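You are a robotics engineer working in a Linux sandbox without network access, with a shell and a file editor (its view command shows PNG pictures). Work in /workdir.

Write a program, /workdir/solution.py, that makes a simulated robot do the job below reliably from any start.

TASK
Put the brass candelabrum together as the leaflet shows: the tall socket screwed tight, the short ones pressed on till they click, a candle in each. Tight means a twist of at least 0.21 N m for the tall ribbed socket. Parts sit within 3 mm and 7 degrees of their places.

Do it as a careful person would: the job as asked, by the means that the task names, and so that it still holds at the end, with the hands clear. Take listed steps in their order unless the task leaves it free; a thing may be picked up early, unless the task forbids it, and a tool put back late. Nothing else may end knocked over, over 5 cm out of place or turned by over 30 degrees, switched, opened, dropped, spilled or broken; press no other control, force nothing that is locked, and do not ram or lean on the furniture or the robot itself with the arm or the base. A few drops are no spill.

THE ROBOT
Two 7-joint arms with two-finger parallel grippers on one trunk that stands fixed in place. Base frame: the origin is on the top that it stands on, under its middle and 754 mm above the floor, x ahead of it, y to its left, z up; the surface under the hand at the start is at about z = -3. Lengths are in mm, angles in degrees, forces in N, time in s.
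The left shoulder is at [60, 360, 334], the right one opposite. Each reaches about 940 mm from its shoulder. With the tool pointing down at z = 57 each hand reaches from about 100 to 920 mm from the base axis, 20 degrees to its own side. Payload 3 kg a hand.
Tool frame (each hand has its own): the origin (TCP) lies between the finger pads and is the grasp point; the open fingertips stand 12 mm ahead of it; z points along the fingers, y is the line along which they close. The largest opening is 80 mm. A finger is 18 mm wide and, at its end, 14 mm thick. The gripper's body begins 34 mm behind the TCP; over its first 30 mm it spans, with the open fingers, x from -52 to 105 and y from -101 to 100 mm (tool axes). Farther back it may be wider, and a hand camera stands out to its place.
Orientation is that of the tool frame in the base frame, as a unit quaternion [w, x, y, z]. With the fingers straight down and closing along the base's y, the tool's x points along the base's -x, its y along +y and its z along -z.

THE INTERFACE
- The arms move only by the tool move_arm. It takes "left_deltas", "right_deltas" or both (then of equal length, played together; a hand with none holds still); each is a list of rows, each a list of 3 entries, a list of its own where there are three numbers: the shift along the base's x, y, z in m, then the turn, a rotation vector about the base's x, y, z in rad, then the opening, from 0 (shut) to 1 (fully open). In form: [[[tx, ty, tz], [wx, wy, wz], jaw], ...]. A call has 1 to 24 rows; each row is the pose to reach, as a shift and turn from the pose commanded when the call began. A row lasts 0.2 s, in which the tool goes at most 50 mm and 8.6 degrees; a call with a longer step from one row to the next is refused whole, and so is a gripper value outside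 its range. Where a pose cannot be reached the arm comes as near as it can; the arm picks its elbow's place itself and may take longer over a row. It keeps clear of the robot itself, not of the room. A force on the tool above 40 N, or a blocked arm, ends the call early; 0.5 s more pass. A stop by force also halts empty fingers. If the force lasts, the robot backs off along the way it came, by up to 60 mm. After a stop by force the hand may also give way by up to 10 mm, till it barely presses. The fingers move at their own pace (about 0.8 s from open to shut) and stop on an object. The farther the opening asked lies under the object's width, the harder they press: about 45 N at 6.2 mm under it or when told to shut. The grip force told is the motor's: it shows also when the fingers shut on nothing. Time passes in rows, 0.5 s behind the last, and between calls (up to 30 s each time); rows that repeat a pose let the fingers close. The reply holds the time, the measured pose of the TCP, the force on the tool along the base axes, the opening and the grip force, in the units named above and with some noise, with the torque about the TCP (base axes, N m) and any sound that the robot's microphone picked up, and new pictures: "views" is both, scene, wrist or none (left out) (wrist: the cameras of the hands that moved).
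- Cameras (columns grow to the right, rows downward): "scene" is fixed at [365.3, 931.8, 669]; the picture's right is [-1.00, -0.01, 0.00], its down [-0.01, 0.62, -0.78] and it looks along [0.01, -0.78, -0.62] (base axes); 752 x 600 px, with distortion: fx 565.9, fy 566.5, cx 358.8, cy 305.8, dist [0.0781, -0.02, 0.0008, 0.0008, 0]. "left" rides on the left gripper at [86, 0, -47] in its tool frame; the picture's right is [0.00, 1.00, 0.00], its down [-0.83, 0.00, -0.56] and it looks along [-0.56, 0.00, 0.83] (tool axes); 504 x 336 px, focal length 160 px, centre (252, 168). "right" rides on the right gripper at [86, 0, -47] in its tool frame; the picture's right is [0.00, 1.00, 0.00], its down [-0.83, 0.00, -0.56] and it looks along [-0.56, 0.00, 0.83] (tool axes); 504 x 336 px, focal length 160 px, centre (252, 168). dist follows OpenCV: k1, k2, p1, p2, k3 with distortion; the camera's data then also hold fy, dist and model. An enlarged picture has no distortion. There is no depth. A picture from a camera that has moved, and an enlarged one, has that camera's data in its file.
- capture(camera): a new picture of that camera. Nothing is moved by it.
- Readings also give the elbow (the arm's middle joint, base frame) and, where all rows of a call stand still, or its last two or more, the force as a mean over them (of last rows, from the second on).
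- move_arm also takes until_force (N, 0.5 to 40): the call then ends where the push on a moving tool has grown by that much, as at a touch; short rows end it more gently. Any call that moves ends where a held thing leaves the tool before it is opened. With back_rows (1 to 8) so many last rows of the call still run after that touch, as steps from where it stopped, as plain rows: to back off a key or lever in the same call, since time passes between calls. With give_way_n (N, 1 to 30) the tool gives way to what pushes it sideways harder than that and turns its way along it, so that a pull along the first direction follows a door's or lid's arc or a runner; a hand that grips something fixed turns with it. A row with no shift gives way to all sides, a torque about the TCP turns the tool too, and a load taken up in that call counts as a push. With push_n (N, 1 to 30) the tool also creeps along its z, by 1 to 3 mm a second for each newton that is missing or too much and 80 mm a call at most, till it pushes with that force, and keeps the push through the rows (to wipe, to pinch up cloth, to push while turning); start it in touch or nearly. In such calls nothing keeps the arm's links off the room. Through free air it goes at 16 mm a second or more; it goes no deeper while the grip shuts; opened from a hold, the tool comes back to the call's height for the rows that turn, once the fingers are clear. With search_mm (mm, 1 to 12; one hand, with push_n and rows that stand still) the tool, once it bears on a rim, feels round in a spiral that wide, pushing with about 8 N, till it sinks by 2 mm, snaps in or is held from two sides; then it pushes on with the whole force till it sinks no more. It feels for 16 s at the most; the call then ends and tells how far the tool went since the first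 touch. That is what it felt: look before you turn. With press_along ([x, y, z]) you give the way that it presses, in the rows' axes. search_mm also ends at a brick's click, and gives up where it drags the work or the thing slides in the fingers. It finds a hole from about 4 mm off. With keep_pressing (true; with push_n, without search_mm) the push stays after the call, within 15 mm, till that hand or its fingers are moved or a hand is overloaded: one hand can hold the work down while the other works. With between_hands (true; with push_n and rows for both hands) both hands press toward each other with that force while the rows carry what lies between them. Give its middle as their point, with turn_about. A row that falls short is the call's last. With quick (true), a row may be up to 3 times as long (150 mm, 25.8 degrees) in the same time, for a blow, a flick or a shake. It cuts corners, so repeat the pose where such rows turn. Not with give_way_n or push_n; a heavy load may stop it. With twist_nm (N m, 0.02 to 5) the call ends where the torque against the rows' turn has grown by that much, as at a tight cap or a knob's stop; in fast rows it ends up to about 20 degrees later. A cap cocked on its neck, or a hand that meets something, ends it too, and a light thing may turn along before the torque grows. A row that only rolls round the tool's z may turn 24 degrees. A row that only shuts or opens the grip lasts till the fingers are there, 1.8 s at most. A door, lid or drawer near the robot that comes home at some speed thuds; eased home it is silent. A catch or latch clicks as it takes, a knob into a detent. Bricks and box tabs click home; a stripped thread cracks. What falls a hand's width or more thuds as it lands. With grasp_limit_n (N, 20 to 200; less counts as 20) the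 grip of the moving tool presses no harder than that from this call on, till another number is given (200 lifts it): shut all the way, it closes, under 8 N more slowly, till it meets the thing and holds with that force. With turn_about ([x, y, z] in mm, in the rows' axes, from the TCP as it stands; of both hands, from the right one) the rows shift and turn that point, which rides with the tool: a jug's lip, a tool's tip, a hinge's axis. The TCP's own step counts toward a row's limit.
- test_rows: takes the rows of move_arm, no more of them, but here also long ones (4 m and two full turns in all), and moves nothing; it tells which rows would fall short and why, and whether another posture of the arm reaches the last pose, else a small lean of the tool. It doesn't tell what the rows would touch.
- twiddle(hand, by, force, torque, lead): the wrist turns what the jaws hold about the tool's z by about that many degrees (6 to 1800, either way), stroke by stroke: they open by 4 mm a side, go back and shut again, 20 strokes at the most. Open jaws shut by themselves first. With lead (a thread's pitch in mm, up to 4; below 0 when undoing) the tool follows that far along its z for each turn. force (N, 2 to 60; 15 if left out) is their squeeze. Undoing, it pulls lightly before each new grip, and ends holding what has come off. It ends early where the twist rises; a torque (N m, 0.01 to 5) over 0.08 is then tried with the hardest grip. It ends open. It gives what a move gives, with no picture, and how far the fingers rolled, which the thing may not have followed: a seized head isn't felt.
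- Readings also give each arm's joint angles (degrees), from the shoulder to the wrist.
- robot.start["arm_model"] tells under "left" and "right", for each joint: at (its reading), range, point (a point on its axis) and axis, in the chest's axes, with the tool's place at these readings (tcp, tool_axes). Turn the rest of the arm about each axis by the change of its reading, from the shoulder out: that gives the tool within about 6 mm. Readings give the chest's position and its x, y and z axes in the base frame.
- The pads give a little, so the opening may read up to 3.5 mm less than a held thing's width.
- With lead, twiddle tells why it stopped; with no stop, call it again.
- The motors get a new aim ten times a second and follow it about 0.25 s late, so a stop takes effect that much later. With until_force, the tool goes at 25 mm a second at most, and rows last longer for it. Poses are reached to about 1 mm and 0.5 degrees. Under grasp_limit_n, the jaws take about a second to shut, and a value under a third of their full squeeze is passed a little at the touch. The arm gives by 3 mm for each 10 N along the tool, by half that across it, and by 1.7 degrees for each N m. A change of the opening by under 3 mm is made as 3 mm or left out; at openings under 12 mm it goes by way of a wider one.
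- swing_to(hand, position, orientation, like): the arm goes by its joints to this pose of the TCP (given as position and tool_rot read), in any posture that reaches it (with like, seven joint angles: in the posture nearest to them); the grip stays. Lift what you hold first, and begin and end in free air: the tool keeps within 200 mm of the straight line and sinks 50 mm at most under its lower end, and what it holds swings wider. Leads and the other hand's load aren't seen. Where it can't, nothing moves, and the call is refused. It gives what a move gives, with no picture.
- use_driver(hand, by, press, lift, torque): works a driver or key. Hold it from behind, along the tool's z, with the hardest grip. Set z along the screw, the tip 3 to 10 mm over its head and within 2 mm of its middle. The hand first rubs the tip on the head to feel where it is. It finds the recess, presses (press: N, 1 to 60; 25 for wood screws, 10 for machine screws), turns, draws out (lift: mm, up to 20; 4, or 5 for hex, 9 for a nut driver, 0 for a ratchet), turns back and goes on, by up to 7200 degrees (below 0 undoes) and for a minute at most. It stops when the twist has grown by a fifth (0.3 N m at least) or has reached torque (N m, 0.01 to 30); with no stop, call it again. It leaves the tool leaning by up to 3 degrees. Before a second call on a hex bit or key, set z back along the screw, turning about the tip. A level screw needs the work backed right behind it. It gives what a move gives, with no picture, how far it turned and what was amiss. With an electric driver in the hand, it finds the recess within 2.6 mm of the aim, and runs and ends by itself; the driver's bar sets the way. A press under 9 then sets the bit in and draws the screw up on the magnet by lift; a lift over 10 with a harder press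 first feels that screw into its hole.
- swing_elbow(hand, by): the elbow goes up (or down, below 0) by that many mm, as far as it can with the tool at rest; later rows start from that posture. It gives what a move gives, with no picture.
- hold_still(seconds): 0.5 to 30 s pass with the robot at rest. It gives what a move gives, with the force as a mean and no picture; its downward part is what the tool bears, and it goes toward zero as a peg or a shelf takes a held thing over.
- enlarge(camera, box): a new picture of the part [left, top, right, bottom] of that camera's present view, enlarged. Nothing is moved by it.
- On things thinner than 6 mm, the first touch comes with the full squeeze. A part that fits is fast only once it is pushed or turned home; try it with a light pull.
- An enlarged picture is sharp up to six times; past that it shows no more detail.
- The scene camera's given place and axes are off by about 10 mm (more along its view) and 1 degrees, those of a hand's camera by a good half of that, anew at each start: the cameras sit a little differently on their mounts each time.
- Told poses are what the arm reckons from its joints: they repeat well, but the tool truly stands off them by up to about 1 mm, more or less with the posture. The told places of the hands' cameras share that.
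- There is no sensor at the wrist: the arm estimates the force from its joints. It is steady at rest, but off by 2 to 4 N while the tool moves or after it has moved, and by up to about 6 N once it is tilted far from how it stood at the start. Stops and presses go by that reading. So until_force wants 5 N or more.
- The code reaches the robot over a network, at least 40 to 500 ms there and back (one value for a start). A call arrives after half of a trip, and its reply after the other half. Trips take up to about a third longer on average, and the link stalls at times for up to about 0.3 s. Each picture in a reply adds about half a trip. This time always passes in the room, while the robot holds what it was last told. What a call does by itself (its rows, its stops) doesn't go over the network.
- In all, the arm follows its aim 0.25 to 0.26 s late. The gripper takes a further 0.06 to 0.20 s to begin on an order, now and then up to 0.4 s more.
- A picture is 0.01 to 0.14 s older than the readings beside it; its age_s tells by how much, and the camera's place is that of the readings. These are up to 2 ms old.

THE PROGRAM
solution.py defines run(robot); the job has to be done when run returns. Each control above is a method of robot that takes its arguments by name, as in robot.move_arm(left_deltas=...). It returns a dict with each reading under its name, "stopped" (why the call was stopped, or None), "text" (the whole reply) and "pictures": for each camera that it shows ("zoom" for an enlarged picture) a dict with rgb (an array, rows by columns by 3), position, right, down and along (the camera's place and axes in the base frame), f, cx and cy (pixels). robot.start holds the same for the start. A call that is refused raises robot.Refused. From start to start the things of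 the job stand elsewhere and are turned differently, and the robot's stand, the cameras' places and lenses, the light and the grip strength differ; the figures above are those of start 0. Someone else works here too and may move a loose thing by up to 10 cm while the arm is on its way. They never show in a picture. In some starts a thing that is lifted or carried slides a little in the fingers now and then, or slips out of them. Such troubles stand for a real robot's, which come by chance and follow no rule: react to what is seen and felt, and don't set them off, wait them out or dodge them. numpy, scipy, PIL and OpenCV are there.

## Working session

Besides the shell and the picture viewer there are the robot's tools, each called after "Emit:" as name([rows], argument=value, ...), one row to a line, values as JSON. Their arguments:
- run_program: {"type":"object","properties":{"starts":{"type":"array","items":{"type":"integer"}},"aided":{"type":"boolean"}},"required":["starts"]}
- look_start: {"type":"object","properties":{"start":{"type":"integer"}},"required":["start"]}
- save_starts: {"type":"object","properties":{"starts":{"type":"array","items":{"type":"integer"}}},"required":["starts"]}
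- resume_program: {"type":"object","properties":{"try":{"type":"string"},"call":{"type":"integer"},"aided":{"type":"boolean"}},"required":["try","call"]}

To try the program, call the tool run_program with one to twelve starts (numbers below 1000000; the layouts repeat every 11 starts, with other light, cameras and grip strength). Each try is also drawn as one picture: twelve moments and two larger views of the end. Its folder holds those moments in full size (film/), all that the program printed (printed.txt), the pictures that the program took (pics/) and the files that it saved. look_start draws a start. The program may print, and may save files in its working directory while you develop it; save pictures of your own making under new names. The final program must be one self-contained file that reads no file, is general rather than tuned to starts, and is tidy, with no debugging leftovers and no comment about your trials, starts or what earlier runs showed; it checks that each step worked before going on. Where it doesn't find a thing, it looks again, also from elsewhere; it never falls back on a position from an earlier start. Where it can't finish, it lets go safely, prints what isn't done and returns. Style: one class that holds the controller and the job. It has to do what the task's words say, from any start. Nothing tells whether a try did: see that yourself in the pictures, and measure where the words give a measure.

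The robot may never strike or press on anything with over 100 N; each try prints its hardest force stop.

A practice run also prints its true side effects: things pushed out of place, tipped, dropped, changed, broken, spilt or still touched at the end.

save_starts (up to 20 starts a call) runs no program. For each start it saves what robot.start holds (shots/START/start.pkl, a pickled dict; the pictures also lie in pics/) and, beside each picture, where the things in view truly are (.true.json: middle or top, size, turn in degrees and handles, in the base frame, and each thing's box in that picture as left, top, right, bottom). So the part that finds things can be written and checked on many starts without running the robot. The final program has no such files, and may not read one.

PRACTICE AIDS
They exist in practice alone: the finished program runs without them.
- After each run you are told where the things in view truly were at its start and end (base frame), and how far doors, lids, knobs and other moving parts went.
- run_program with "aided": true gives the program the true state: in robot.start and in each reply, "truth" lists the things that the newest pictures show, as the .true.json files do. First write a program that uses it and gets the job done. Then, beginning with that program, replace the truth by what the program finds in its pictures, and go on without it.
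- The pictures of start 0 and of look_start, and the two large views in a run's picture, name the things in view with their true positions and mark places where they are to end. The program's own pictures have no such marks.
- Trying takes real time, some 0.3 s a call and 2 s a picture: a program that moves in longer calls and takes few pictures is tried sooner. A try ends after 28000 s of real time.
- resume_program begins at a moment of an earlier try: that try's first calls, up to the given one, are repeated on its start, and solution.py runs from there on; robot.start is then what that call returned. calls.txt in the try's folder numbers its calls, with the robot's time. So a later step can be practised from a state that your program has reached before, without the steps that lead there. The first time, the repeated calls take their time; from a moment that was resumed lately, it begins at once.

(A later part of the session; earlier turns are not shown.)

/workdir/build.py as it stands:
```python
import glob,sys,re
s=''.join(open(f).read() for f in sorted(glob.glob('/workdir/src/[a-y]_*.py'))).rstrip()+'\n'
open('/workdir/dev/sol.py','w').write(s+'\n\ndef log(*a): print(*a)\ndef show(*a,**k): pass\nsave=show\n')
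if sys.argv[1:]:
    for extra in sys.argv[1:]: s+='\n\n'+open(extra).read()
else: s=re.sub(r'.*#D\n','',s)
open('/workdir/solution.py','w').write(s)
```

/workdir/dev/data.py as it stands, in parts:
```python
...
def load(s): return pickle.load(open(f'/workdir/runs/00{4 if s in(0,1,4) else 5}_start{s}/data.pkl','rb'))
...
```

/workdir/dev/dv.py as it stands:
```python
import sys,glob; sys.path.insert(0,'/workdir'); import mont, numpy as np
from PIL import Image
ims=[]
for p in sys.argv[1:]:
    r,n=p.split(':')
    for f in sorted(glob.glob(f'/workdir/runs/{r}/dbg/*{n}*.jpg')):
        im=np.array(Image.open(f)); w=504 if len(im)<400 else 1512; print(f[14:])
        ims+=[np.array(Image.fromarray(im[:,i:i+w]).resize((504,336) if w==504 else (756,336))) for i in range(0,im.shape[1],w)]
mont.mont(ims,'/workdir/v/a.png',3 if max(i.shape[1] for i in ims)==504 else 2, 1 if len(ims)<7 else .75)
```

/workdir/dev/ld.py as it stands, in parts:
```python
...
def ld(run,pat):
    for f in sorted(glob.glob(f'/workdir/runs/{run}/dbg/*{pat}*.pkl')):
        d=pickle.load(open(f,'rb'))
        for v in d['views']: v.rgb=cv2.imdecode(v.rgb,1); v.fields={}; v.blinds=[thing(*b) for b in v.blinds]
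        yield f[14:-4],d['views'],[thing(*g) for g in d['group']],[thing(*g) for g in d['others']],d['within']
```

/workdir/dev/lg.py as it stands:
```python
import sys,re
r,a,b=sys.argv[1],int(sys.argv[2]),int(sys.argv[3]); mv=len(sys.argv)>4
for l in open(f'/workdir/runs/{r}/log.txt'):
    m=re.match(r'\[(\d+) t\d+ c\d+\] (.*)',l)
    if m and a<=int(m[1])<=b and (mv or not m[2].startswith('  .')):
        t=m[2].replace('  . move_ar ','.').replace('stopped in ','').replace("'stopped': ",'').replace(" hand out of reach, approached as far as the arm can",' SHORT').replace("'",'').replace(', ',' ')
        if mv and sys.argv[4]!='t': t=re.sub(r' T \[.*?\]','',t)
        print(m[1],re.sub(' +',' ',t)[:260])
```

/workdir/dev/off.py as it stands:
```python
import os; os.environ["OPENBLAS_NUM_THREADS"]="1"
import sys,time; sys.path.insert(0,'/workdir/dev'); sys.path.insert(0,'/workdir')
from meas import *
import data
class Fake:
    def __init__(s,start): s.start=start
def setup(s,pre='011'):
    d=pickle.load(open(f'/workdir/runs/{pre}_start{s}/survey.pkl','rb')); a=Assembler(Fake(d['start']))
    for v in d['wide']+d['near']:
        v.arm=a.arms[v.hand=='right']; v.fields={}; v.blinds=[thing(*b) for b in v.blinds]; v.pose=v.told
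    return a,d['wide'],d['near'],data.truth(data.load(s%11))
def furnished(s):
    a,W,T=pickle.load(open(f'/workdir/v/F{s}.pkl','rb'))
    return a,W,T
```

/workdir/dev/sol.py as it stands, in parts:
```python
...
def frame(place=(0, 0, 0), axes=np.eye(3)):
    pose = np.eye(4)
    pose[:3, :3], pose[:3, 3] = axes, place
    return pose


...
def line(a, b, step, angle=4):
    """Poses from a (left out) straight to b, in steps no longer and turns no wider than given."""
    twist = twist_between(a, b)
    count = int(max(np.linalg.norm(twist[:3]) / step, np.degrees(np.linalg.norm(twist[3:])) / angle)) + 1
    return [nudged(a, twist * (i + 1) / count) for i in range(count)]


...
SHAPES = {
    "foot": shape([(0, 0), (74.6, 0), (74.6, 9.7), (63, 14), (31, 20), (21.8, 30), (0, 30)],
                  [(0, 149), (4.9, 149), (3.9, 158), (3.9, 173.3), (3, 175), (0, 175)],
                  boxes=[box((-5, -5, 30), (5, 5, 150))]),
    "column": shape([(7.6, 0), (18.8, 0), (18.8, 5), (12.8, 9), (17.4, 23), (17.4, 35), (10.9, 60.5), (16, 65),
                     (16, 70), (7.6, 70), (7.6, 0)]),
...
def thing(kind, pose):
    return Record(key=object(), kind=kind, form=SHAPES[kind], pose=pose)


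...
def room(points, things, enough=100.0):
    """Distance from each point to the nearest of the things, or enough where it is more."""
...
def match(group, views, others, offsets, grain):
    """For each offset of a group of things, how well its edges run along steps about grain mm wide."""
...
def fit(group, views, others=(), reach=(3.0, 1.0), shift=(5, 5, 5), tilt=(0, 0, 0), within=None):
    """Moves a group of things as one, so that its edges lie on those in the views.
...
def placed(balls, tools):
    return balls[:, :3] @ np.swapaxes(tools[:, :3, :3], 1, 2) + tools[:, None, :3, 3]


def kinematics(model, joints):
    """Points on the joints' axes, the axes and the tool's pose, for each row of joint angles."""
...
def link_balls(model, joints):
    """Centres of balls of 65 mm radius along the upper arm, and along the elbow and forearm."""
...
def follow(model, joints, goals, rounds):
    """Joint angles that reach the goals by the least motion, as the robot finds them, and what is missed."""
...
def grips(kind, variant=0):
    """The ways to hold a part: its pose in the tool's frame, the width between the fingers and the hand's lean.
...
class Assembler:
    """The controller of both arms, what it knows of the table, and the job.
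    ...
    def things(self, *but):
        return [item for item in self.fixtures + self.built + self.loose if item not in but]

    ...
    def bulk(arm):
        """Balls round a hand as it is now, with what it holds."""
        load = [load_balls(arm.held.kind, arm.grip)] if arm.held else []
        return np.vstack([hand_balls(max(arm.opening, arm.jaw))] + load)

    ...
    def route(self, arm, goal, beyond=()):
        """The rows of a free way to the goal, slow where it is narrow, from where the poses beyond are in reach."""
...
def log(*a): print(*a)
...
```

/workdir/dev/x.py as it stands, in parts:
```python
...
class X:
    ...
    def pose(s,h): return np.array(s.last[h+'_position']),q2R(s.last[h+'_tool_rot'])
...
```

View /workdir/v/a.png

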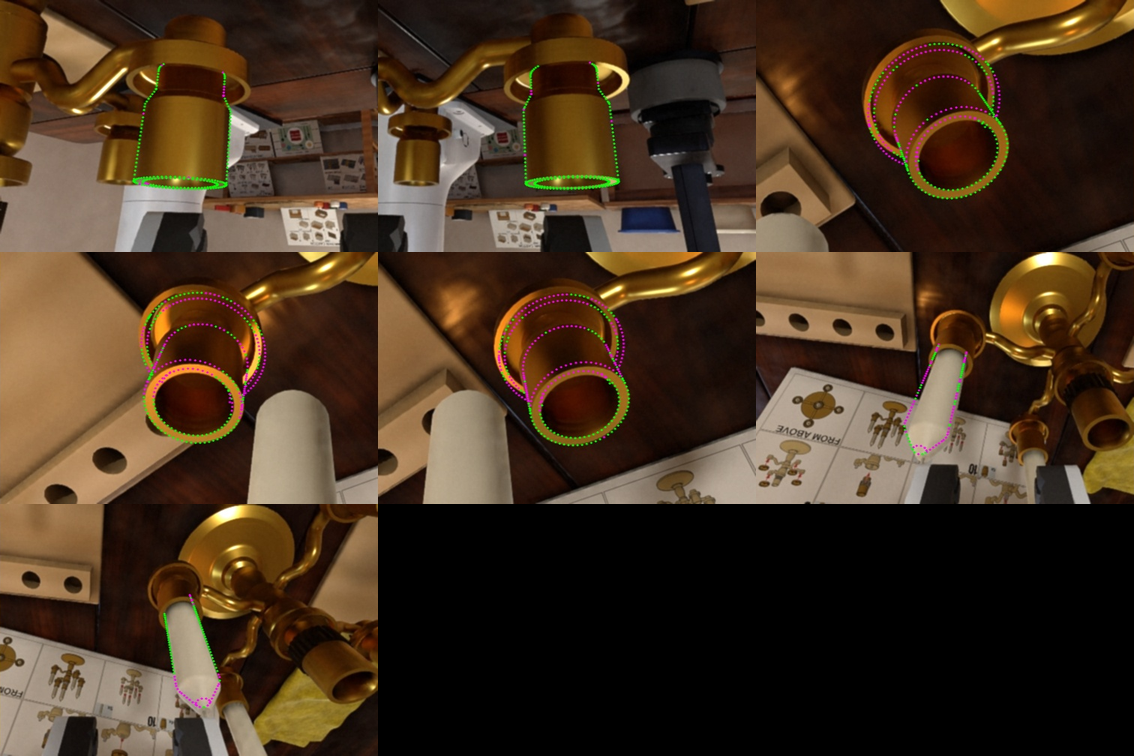

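```bash
cd /workdir && python3 dev/lg.py 017_start22 856 962 m | grep '^[0-9]* \.' | cut -c1-130; grep -n heard runs/017_start22/log.txt | cut -c1-30,150-300; python3 dev/dv.py 017_start22:0865 017_start22:0898 017_start22:0936
```

```text
856 .r 6 {push_n: 3 press_along: [0 0 -1]} [409.6 198.9 159.7] F [4.1 -0.5 2.1] o 29.4 34.8 [ 30 47 28 80 9 77 -127] 
857 .r 3 [409.6 198.9 159.7] F [1.3 -0.7 -0.6] o 38.4 0.1 [ 30 47 28 80 9 77 -127] 
858 .r 6 [431.7 198.1 191.3] F [0.6 -0.7 -0.3] o 38.4 0.0 [ 30 48 28 74 8 82 -127] 
860 .r 3 [430.1 166.2 190.7] F [2.0 0.8 0.5] o 38.4 0.0 [ 26 42 29 83 9 80 -129] 
863 .r 6 [433.7 229.9 191.1] F [1.5 0.0 -0.7] o 38.4 0.0 [ 33 54 28 63 7 86 -124] 
865 .r 3 [431.3 197.4 191.3] F [1.6 0.7 -0.8] o 38.4 0.1 [ 29 48 29 75 8 82 -126] 
867 .r 13 [430.6 -97.8 171.1] F [1.1 0.4 0.6] o 29.4 0.1 [ 24 0 11 146 0 34 -60] 
869 .r 6 [380.5 -102.8 125.1] F [1.0 0.9 0.8] o 29.4 0.1 [ 26 1 13 154 -1 24 -56] 
871 .r 1 [381.6 -102.8 126.1] F [0.3 0.5 0.5] o 29.4 0.1 [ 26 1 13 154 -1 24 -56] 
872 .r 11 {until_force: 8} [381.2 -102.1 84.3] F [-0.4 -0.3 -0.8] o 29.4 0.1 [ 26 9 12 153 -6 18 -52] 
873 .r 3 [381.0 -102.1 84.3] F [-0.3 -0.3 -0.7] o 20.8 34.9 [ 26 9 12 153 -6 18 -52] 
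874 .r 6 [381.0 -102.5 124.2] F [-0.3 -0.8 -1.5] o 20.8 35.0 [ 25 2 13 154 -1 25 -56] 
876 .r 13 [333.6 134.6 289.5] F [-1.1 -1.4 0.0] o 20.8 35.0 [ 35 6 27 118 -3 57 -22] 
878 .r 6 [283.7 137.7 244.9] F [0.1 0.0 0.5] o 20.8 34.6 [ 37 7 29 125 -4 50 -17] 
880 .r 3 [251.5 140.5 245.4] F [1.7 0.5 0.0] o 20.8 34.9 [ 39 5 30 127 -3 49 -14] 
883 .r 6 [316.3 134.4 244.5] F [-0.1 0.6 -1.0] o 20.8 34.8 [ 36 8 27 122 -5 50 -19] 
885 .r 3 [283.6 138.3 244.7] F [0.7 -0.1 -0.7] o 20.8 34.8 [ 37 7 29 125 -4 50 -16] 
887 .r 2 [283.7 139.3 239.1] F [0.2 -0.3 -0.2] o 20.8 35.2 [ 38 8 29 124 -6 51 -16] 
888 .r 5 [283.8 139.6 234.8] F [0.1 -0.2 -0.1] o 20.8 34.7 [ 38 9 29 124 -6 51 -15] 
889 .r 14 {until_force: 7} [283.8 139.3 209.4] F [0.0 0.5 4.6] o 20.8 34.2 [ 38 11 28 125 -7 47 -14] 
890 .r 3 [283.7 139.2 209.3] F [0.3 1.4 0.5] o 29.8 0.0 [ 38 11 28 125 -7 47 -14] 
891 .r 5 [284.7 139.8 248.1] F [-0.7 -0.3 -0.8] o 29.8 0.1 [ 37 7 29 123 -5 52 -16] 
893 .r 3 [252.5 142.4 248.1] F [1.6 -0.5 -0.1] o 29.8 0.0 [ 39 6 31 125 -4 51 -13] 
896 .r 6 [317.2 137.3 247.7] F [0.3 0.0 -0.6] o 29.8 0.1 [ 36 9 28 121 -6 52 -18] 
898 .r 3 [284.2 139.8 248.3] F [1.1 0.1 0.4] o 29.8 0.1 [ 37 7 29 123 -5 52 -16] 
900 .r 24 [545.3 -481.1 379.1] F [0.3 0.5 0.1] o 29.8 0.0 [ -4 -10 -9 122 -4 68 -1] 
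901 .r 7 [429.6 -660.0 419.9] F [1.3 -0.4 -0.4] o 29.8 0.1 [-16 -16 -20 122 -6 73 6] 
903 .l 24 [588.3 1.7 250.4] F [0.5 0.0 0.2] o 28.5 0.0 [ 15 21 22 104 -11 57 -24] 
904 .l 9 [412.3 -214.2 170.3] F [1.6 0.8 0.4] o 28.5 0.0 [ 33 36 30 97 -21 53 -29] 
906 .l 6 [362.8 -204.3 125.8] F [1.9 1.0 -1.1] o 28.5 0.0 [ 35 35 29 106 -23 45 -23] 
908 .l 1 [364.1 -205.5 125.3] F [1.6 0.9 -0.8] o 28.5 0.0 [ 35 35 29 106 -23 45 -24] 
909 .l 11 {until_force: 8} [363.8 -205.1 83.4] F [1.5 0.9 -0.2] o 28.5 0.0 [ 37 40 27 105 -26 41 -22] 
910 .l 3 [363.8 -205.1 83.2] F [1.5 0.8 -0.1] o 20.8 34.8 [ 37 40 27 105 -26 41 -22] 
911 .l 6 [363.7 -204.9 123.8] F [1.7 0.4 -0.6] o 20.8 35.4 [ 35 35 29 106 -23 45 -24] 
914 .l 13 [521.1 79.9 288.9] F [1.2 -0.1 0.4] o 20.8 34.9 [ 18 1 13 124 0 55 -48] 
916 .l 6 [472.0 70.0 244.9] F [1.2 1.0 -0.9] o 20.8 35.2 [ 20 -1 15 133 0 48 -45] 
918 .l 3 [504.0 75.9 244.2] F [0.1 0.2 -0.4] o 20.8 35.3 [ 19 3 14 129 -1 49 -47] 
921 .l 6 [440.3 64.2 244.8] F [1.1 0.6 -0.5] o 20.8 34.9 [ 21 -4 16 138 2 47 -44] 
923 .l 3 [472.3 70.4 244.7] F [0.5 0.3 -0.7] o 20.8 34.9 [ 20 -1 15 133 0 48 -45] 
925 .l 2 [472.0 71.6 239.4] F [1.6 1.6 -1.2] o 20.8 35.0 [ 20 0 15 134 -1 47 -44] 
926 .l 5 [472.1 71.8 235.8] F [1.3 -0.1 -0.1] o 20.8 35.1 [ 20 0 15 134 -1 46 -44] 
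927 .l 15 {until_force: 7} [472.2 71.3 208.3] F [0.1 -1.0 0.8] o 20.8 35.1 [ 20 3 15 135 -2 43 -43] {row 15 (left hand): touch}
928 .l 3 [472.1 72.3 208.3] F [0.6 0.2 0.4] o 29.8 0.1 [ 20 3 15 135 -2 43 -43] 
929 .l 6 [472.3 71.8 248.3] F [0.7 0.8 -0.8] o 29.8 0.0 [ 20 -1 15 133 0 49 -44] 
931 .l 3 [503.8 77.5 248.5] F [1.3 1.1 -0.8] o 29.8 0.0 [ 19 3 14 128 -2 50 -46] 
934 .l 6 [441.3 66.6 248.1] F [1.2 -0.1 -0.2] o 29.8 0.0 [ 21 -5 17 137 1 48 -43] 
936 .l 3 [471.6 71.3 247.8] F [0.5 -0.1 0.0] o 29.8 0.1 [ 20 -1 15 133 0 49 -44] 
938 .l 8 [421.6 -163.2 171.5] F [0.9 1.1 0.3] o 29.8 0.1 [ 36 28 21 107 -14 48 -36] 
940 .l 6 [372.5 -154.5 125.8] F [1.9 0.1 -1.0] o 29.8 0.2 [ 38 28 22 116 -15 40 -31] 
942 .l 1 [372.5 -154.2 124.4] F [2.5 -0.6 -1.3] o 29.8 0.1 [ 38 28 21 116 -15 40 -31] 
943 .l 11 {until_force: 8} [372.5 -153.6 83.6] F [1.3 0.1 -0.2] o 29.8 0.1 [ 39 32 19 115 -18 35 -29] 
944 .l 3 [372.5 -153.5 83.3] F [0.6 0.7 0.1] o 20.8 34.7 [ 39 32 19 115 -18 35 -29] 
945 .l 6 [372.2 -153.8 123.1] F [1.0 0.8 -1.3] o 20.8 35.0 [ 38 28 21 116 -16 39 -31] 
947 .l 9 [309.0 -24.0 305.6] F [1.1 1.5 -0.7] o 20.8 34.7 [ 37 -14 20 138 6 56 5] 
949 .l 6 [347.8 10.1 259.9] F [1.5 0.7 -0.3] o 20.8 35.1 [ 34 -11 16 142 4 49 0] 
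951 .l 3 [371.7 31.0 260.2] F [1.0 -0.2 -1.0] o 20.8 35.5 [ 32 -11 14 142 3 49 -4] 
954 .l 6 [323.4 -11.9 259.7] F [1.0 -0.1 -1.2] o 20.8 35.2 [ 36 -11 19 142 4 49 3] 
956 .l 3 [348.4 10.7 260.4] F [1.6 0.4 -0.6] o 20.8 34.8 [ 34 -11 17 142 4 49 0] 
958 .l 3 [351.1 9.0 255.1] F [1.5 0.8 -0.2] o 20.8 35.0 [ 34 -9 16 141 4 50 -1] 
959 .l 5 [350.8 9.0 250.6] F [1.2 0.4 -0.6] o 20.8 34.7 [ 34 -9 17 141 3 48 0] 
960 .l 14 {until_force: 7} [351.1 7.7 232.8] F [1.6 0.4 0.4] o 20.8 34.9 [ 33 -7 17 142 3 46 1] {row 12 (left hand): touch}
961 .l 4 [351.1 8.0 263.0] F [1.4 0.6 -1.7] o 20.8 35.2 [ 34 -10 17 140 4 51 0] 
568:[697 t1136 c179]   . move_8 35.3 [ 42   7  27 150 -50  77 -17] {'heard': 'snap'}
599:[732 t1181 c180]   . move_34.8 [  -6   25   34  121   16   62 -138] {'heard': 'snap'}
652:[791 t1271 c188]   . move_ 34.9 [  23   10   19  136   40   53 -135] {'heard': 'snap'}
709:[855 t1379 c195]   . move_9.4 34.8 [  30   47   28   80    9   77 -127] {'heard': 'snap'}
017_start22/dbg/0865_080_check_short_socket.jpg
017_start22/dbg/0898_084_check_candle.jpg
017_start22/dbg/0936_088_check_candle.jpg
```

View /workdir/v/a.png

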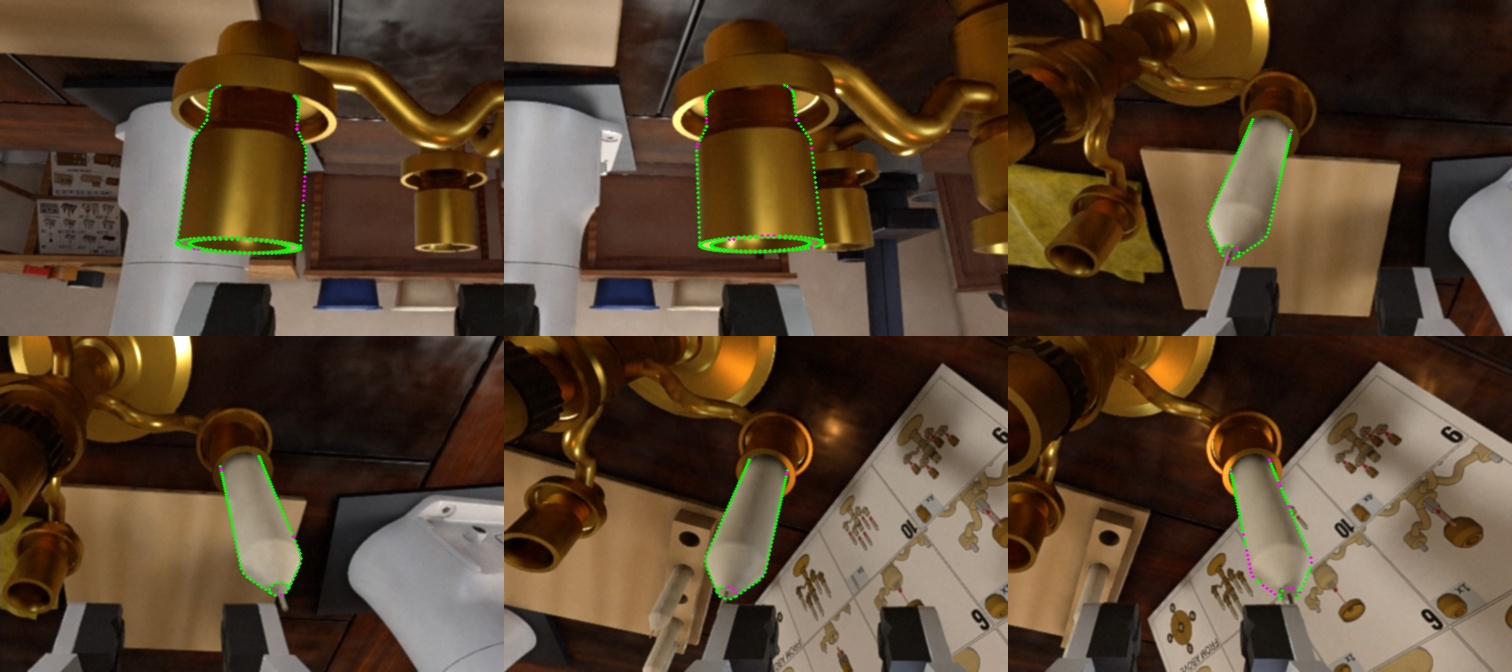

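```bash
cd /workdir && cat dev/ld.py; head -c 1500 runs/017_start22/calls.txt; ls runs/017_start22/dbg | sed -n '140,190p' | grep pkl
```

```text
from off import *
import glob
def ld(run,pat):
    for f in sorted(glob.glob(f'/workdir/runs/{run}/dbg/*{pat}*.pkl')):
        d=pickle.load(open(f,'rb'))
        for v in d['views']: v.rgb=cv2.imdecode(v.rgb,1); v.fields={}; v.blinds=[thing(*b) for b in v.blinds]
        yield f[14:-4],d['views'],[thing(*g) for g in d['group']],[thing(*g) for g in d['others']],d['within']
1 1.0 s move_arm
2 2.5 s move_arm
3 2.6 s test_rows
4 6.1 s move_arm
5 6.3 s test_rows
6 11.6 s move_arm
7 11.7 s enlarge
8 11.9 s enlarge
9 12.1 s enlarge
10 12.3 s enlarge
11 12.5 s enlarge
12 12.7 s enlarge
13 13.9 s swing_elbow
14 14.1 s test_rows
15 19.1 s move_arm
16 19.3 s enlarge
17 19.5 s enlarge
18 19.7 s enlarge
19 19.9 s enlarge
20 20.1 s enlarge
21 20.3 s enlarge
22 20.6 s test_rows
23 23.2 s move_arm
24 23.4 s enlarge
25 23.6 s enlarge
26 23.8 s enlarge
27 24.0 s enlarge
28 24.2 s enlarge
29 24.4 s enlarge
30 24.6 s enlarge
31 25.8 s swing_elbow
32 25.9 s test_rows
33 30.1 s move_arm
34 30.3 s test_rows
35 35.8 s move_arm
36 37.4 s move_arm
37 37.6 s enlarge
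38 37.8 s enlarge
39 38.0 s enlarge
40 38.2 s enlarge
41 38.4 s enlarge
42 38.6 s enlarge
43 39.8 s swing_elbow
44 40.0 s test_rows
45 45.2 s move_arm
46 45.3 s enlarge
47 45.6 s enlarge
48 45.8 s enlarge
49 46.0 s enlarge
50 46.2 s enlarge
51 46.4 s enlarge
52 46.6 s test_rows
53 49.3 s move_arm
54 49.6 s enlarge
55 49.8 s enlarge
56 50.0 s enlarge
57 50.2 s enlarge
58 50.4 s enlarge
59 50.6 s enlarge
60 50.8 s enlarge
61 52.0 s swing_elbow
62 52.1 s test_rows
63 57.0 s move_arm
64 87.1 s test_rows
65 92.5 s move_arm
66 92.7 s enlarge
67 93.0 s test_rows
68 94.7 s move_arm
69 94.8 s enlarge
70 95.2 s test_rows
71 97.0 s move_arm
72 97.1 s enlarge
73 97.5 s test_rows
74 99.0 s move_arm
75 99.1 s enlarge
76 103.4 s test_rows
77 106.3 s move_arm
78 106.4 s enlarge
79 108.3 s move_arm
80 108.5 s enlarge
81 109.0769_072_take_short_socket.pkl
0786_073_grip_short_socket.pkl
0786_074_aim_short_socket.pkl
0801_075_check_short_socket.pkl
0810_076_take_short_socket.pkl
0832_077_take_short_socket.pkl
0850_078_grip_short_socket.pkl
0850_079_aim_short_socket.pkl
0865_080_check_short_socket.pkl
0870_081_take_candle.pkl
0886_082_grip_candle.pkl
0886_083_aim_candle.pkl
0898_084_check_candle.pkl
0907_085_take_candle.pkl
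0924_086_grip_candle.pkl
0924_087_aim_candle.pkl
0936_088_check_candle.pkl
0941_089_take_candle.pkl
0957_090_grip_candle.pkl
0957_091_aim_candle.pkl
0973_092_grip_candle.pkl
0973_093_aim_candle.pkl
0979_094_grip_candle.pkl
1038_097_take_candle.pkl
1054_098_grip_candle.pkl
```

```bash
cd /workdir && python3 build.py dev/dbg.py && cat dev/off.py | head -30 && cat > dev/u1.py <<'E'
from ld import *
for pat in ('0801','0865','0898','0936','0957*aim','1066'):
  for n,views,g,o,w in ld('017_start22',pat):
    o=o or g
    s=[t for t in o+g if t.kind=='short socket' and abs(t.pose[0,3]-347)<8][0]
    s.pose=frame((347.26,8.83,126.75))
    rest=[t for t in o+g if t is not s]
    sc=fit([s],views,rest,(6,3,2,1),(3,3,2),(8,8,0))
    print(n,round(sc,2),s.pose[:3,3],s.pose[:3,2])
E
cd dev && python3 u1.py
```

```text
import os; os.environ["OPENBLAS_NUM_THREADS"]="1"
import sys,time; sys.path.insert(0,'/workdir/dev'); sys.path.insert(0,'/workdir')
from meas import *
import data
class Fake:
    def __init__(s,start): s.start=start
def setup(s,pre='011'):
    d=pickle.load(open(f'/workdir/runs/{pre}_start{s}/survey.pkl','rb')); a=Assembler(Fake(d['start']))
    for v in d['wide']+d['near']:
        v.arm=a.arms[v.hand=='right']; v.fields={}; v.blinds=[thing(*b) for b in v.blinds]; v.pose=v.told
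    return a,d['wide'],d['near'],data.truth(data.load(s%11))
def furnished(s):
    a,W,T=pickle.load(open(f'/workdir/v/F{s}.pkl','rb'))
    return a,W,T
017_start22/dbg/0801_075_check_short_socket 0.79 [347.25   8.3  127.28] [-0. -0.  1.]
017_start22/dbg/0865_080_check_short_socket 0.0 [347.26   8.83 126.75] [0. 0. 1.]
017_start22/dbg/0898_084_check_candle 0.0 [347.26   8.83 126.75] [0. 0. 1.]
017_start22/dbg/0936_088_check_candle 0.82 [346.56   8.64 127.85] [ 0.12 -0.01  0.99]
017_start22/dbg/0957_091_aim_candle 0.78 [347.24   8.96 128.65] [ 0.12 -0.01  0.99]
017_start22/dbg/1066_100_check_candle 0.63 [347.97   8.96 127.44] [ 0.08 -0.02  1.  ]
```

```bash
cd /workdir && cat > dev/st.py <<'E'
from ld import *
import re
class Dry:
    class Refused(Exception): pass
    def test_rows(s,**k): return {'text':''}
def state(run,n):
    d=pickle.load(open(f'/workdir/runs/{run}/state/{n:04d}.pkl','rb'))
    a=Assembler.__new__(Assembler); vars(a).update(d); a.robot=Dry()
    for i in a.things(): i.form=SHAPES[i.kind]
    return a
def moves(run):
    out={}
    for l in open(f'/workdir/runs/{run}/log.txt'):
        m=re.match(r'\[(\d+) .*?\]   \. \S+ (\w) \d+ (\{.*?\} )? ?(\[[^\]]*\]) F .* o (\S+) \S+ \[([^\]]*)\]',l)
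        if m: out[int(m[1])]=(m[2],np.array(eval(m[4])),float(m[5]),np.array(m[6].split(),float))
    return out
def posed(a,mv):
    arm=a.arms[mv[0]=='r']; p=kinematics(arm.model,mv[3][None])[2][0]; p[:3,3]=mv[1]; return arm,p
def put(a,mv):
    arm,p=posed(a,mv); arm.pose=p; arm.joints=mv[3]; arm.opening=arm.jaw=mv[2]; return arm
E
cat > dev/u2.py <<'E'
from st import *
a=state('017_start22',865); M=moves('017_start22')
s=[t for t in a.built if t.kind=='short socket' and abs(t.pose[0,3]-347)<8][0]
for i,j in((801,804),(836,840),(865,867),(874,876),(898,901),(911,914)):
    arm=put(a,M[i]); g=posed(a,M[j])[1]
    arm.held=None
    if i in(874,911): arm.held=thing('candle',np.eye(4)); arm.grip=grips('candle')[0].pose
    for o in a.arms:o.body=[]
    a.loose=[]
    P=a.route(arm,g); b=a.bulk(arm)
    if not P: print(i,'none'); continue
    Q=np.array([q for p0,p1 in zip([arm.pose]+P,P) for q in line(p0,p1,3)])
    G=room(placed(b,Q),[s])-b[:,3]; k=np.unravel_index(G.argmin(),G.shape)
    print(i,len(P),G.min().round(1),Q[k[0]][:3,3],b[k[1]])
E
cd dev; python3 u2.py; cd ..; python3 dev/lg.py 017_start22 865 930 | grep grip
```

```text
801 29 22.4 [369.11  -6.99 193.88] [  0.   -23.05   8.     4.  ]
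836 26 28.3 [195.1  -80.1  116.55] [  0. -80. -84.  27.]
865 13 44.0 [431.55 194.64 191.46] [   0.    0. -135.   56.]
874 13 42.7 [ 381.2  -101.58  127.04] [-38.   8. -62.  20.]
898 30 44.0 [286.76 138.39 248.73] [   0.    0. -135.   56.]
911 11 44.0 [ 365.12 -203.52  125.79] [   0.    0. -135.   56.]
886 grip [0.88 0.84 0.83] [-0.23 0.04 -0.88 -0.1 -1.33 -0. ]
924 grip [0.75 0.56 0.6 ] [-1.97 -0.14 0.1 0.12 -0.79 0. ]
```

```bash
cd /workdir && cat > dev/u2.py <<'E'
from st import *
a=state('017_start22',801); M=moves('017_start22')
s=[t for t in a.built if t.kind=='short socket' and abs(t.pose[0,3]-347)<8][0]
print([k for k in M if 740<k<806 and M[k][0]=='l'])
for i,j in((764,807),(814,816),(823,826),(804,829),(837,840)):
    while i not in M or M[i][0]!=M[j][0]: i-=1
    arm=put(a,M[i]); g=posed(a,M[j])[1]
    for o in a.arms:o.body=[]
    P=a.route(arm,g); b=a.bulk(arm)
    b=np.vstack([b,[(x,y,z,15) for x in(-15,15) for y in (-75,75) for z in (-120,-135)]])
    if not P: print(i,'none'); continue
    Q=np.array([q for p0,p1 in zip([arm.pose]+P,P) for q in line(p0,p1,3)])
    G=room(placed(b,Q),[s])-b[:,3]; k=np.unravel_index(G.argmin(),G.shape)
    print(i,len(P),G.min().round(1),Q[k[0]][:3,3],b[k[1]])
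    J=[arm.joints[None]]
    for p in P: J.append(follow(arm.model,J[-1],p,3)[0])
    print('  arm',(room(link_balls(arm.model,np.vstack(J))[1],[s],300)-65).min())
E
cd dev; python3 u2.py
```

```text
[742, 744, 746, 748, 749, 750, 751, 753, 755, 757, 758, 759, 760, 762, 763]
763 29 25.5 [ 371.55 -129.75  138.86] [  0.  88. -49.  19.]
  arm 93.52248241397078
814 28 44.0 [ 278.6 -224.9   41.9] [   0.    0. -135.   56.]
  arm 84.53778897378007
823 38 18.6 [333.85 -42.17 189.28] [  5.5  -34.85   8.     4.  ]
  arm 73.62331684514851
804 35 26.5 [196.4  -32.   129.94] [  0. -80. -64.  27.]
  arm 79.87478512299228
837 25 28.8 [195.1  -79.6  117.18] [  0. -80. -84.  27.]
  arm 71.4306226483082
```

View /workdir/runs/017_start22/film.png

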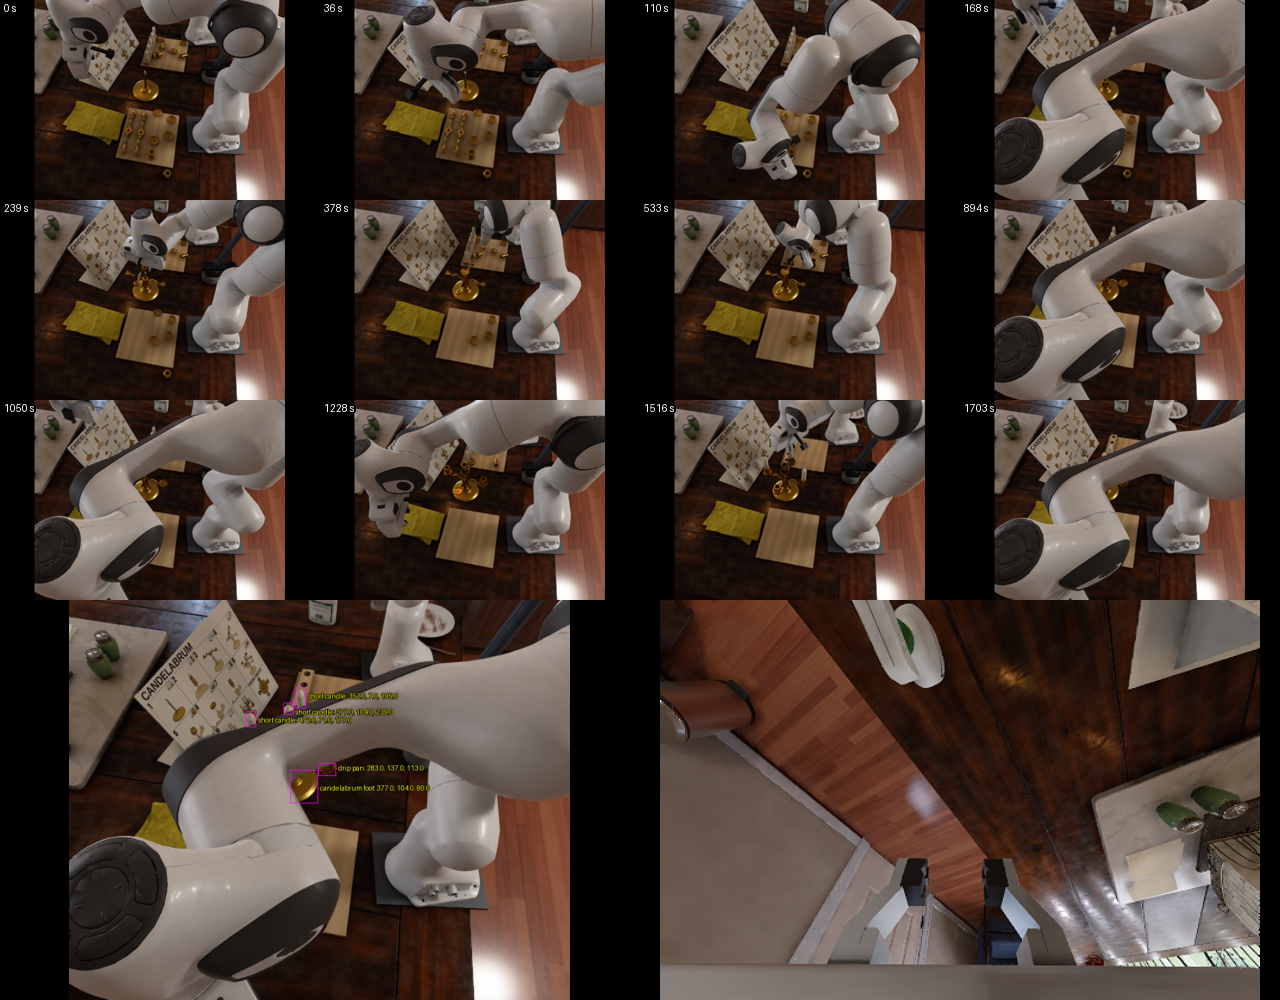

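```bash
cd /workdir && python3 dev/lg.py 017_start29 100 300 | cut -c1-150 | grep -v "identify"; echo; python3 dev/lg.py 017_start31 175 300 | cut -c1-150 | grep -v "identify"; python3 dev/dv.py 017_start29:0218*aim 017_start31:0221*aim
```

```text
107 check [0.75 0.75 0.75 0.65] [ 0.28 0.73 0.5 0.28 0.04 -0. ]
107 ===== arm
107 plan arm right 13.1 [312.25 364.49 18.5 ] z [ 0.03 0.26 -0.97] x [-0.11 -0.96 -0.26] lean 15 to [248.95 137.91 128.18] [0. 0. 1.]
115 refit 0.65 [ 0.69 -0.1 0.1 ] [0. 0. 1.]
119 bring 16.1 [248.44 137.07 143.28] [ 0.23 0.1 -0.97] [-0.89 -0.39 -0.25]
131 grip [0.61 0.58 0.5 ] [ 0.48 0.13 -0.44 -0.17 -0.29 -0.23]
131 aim 0.80 [ 0.27 -0.08 0.37]
131 aim 0.86 [ 0.24 -0.07 0.37]
133 off [ 0.21 0.91 42.65 -0.04 -0.05 -0.27]
134 end [-0.09 -0.39 -0.65 -0.04 -0.05 -0.27]
143 check [0.65 0.65 0.65 0.31 0.32 0.31 0.28 0.26 0.28 0.29 0.27 0.28] [ 0.51 0.06 -0.05 0.3 0.29 -0.49]
143 ===== arm
143 plan arm right 11.8 [378.62 406.08 18.5 ] z [ 0. 0.26 -0.97] x [-0. -0.97 -0.26] lean 15 to [248.95 137.91 129.18] [0. 0. 1.]
148 refit 0.61 [ 1.09 0.15 -0.16] [-0. -0. 1.]
152 bring 9.1 [248.7 136.48 139.24] [-0.1 0.24 -0.97] [ 0.39 -0.89 -0.26]
164 grip [0.68 0.64 0.54] [ 2.44 0.14 -1.93 -0.05 0.96 -0.16]
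164 aim 0.80 [0.4 0.19 0.01]
164 aim 0.84 [0.45 0.12 0.02]
166 off [-0.87 0.32 46.86 0.42 0.02 0.11]
167 end [-1.07 0.12 44.76 0.42 0.02 0.11]
168 bring 10.1 [248.52 139.26 143.02] [-0.11 0.25 -0.96] [ 0.38 -0.88 -0.27]
180 grip [0.65 0.61 0.53] [ 0.14 -0.18 -0.14 -0.07 0.23 -0.09]
180 aim 0.77 [ 0.5 -0.06 0.24]
180 aim 0.83 [ 0.55 -0.16 0.26]
182 off [ 0.48 0.33 41.21 0.19 -0.06 0.38]
183 end [ 0.58 0.43 39.81 0.19 -0.06 0.38]
194 check [0.63 0.63 0.49 0.27 0.29 0.29] [ 0.6 -0.34 -0.18 -0.13 0.18 0.05]
194 ===== ball
194 plan ball left 14.8 [124.16 507.19 13.05] z [-0.65 -0.2 -0.74] x [-0.72 -0.16 0.67] lean 52 to [248.95 137.91 125.18] [0. 0. 1.]
202 refit 0.86 [ 1.63 -0.22 -0.19] [-0.19 0. 0.98]
206 bring 3.8 [250.79 136.45 141.84] [-0.63 0.47 -0.61] [-0.49 0.37 0.79]
218 grip [0.91 0.86 0.86] [-0.77 0.11 0.59 -0.07 -0.04 -0.09]
218 aim 0.00 [0. 0. 0.]
218 aim 0.00 [0. 0. 0.]
218 TROUBLE the place for the ball is not where it was
218 ===== trouble
219 bring 4.4 [380.69 343.51 21.18] [-0.79 0. -0.61] [-0.61 0.01 0.79]
224 grip [0.95 0.91 0.91] [ 0.28 -0.01 -0.13 0. -0.05 0. ]
226 down [ 0.22 -0.5 -0.68 0.31 0.42 0.08]
277 check [0.3 0.23 0.26 0.23 0.23 0.25] [ 1.01 1.19 -2.5 1.3 -0.33 0.03]
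277 plan ball right 4.9 [378.34 343.59 21.56] z [ 0. 0. -1.] x [-0. -1. -0.] lean 0 to [248.95 137.91 125.18] [0. 0. 1.]
286 refit 0.82 [ 0.55 -0.12 -0.13] [-0. 0. 1.]
290 bring 2.0 [248.61 138.37 142.95] [-0. -0.01 -1. ] [-0.11 -0.99 0.01]

183 grip [0.61 0.48 0.51] [ 0.64 0.2 -0.47 0.16 0.31 0.23]
183 aim 0.67 [-0.72 0.42 -0.05]
183 aim 0.74 [-0.73 0.37 -0.03]
185 off [ 0.06 0.13 41.75 0.06 0.29 -0.12]
186 end [-0.04 0.33 39.65 0.06 0.29 -0.12]
197 check [0.61 0.61 0.35 0.31 0.33 0.28] [-0.62 0.67 -0.41 -0.02 0.32 0.35]
197 ===== ball
197 plan ball left 12.6 [189.57 529.48 13.57] z [-0.54 -0.23 -0.81] x [-0.82 -0.08 0.57] lean 60 to [379. 152.04 124.32] [0. 0. 1.]
205 refit 0.74 [ 0.03 -0.17 0.67] [-0.44 0.04 0.9 ]
209 bring 4.4 [380.6 149.67 141.17] [-0.4 0.77 -0.5 ] [-0.23 0.44 0.87]
221 grip [0.97 0.92 0.93] [-0.64 -0.92 0.04 0.03 0.09 0.06]
221 aim 0.00 [0. 0. 0.]
221 aim 0.00 [0. 0. 0.]
221 TROUBLE the place for the ball is not where it was
221 ===== trouble
222 bring 5.1 [447.55 521.05 19.75] [-0.75 0.43 -0.5 ] [-0.43 0.25 0.87]
227 grip [0.93 0.89 0.88] [ 0.44 -0.56 -0.11 0. -0.11 0.01]
229 down [ 0.19 0.02 0.39 -0.04 0.17 0.02]
279 check [0.22 0.23 0.22 0.24 0.21 0.2 ] [ 1.24 -0.32 -1.37 0.18 1.04 -0.01]
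279 plan ball left 5.8 [445.69 521.54 20.22] z [-0.26 0. -0.97] x [-0.97 0. 0.26] lean 15 to [379. 152.04 124.32] [0. 0. 1.]
284 refit 0.49 [ 0.13 -0.89 -0.39] [0. 0. 1.]
287 TROUBLE the fingers did not close on the ball
287 ===== trouble
017_start29/dbg/0218_021_aim_ball.jpg
017_start31/dbg/0221_022_aim_ball.jpg
```

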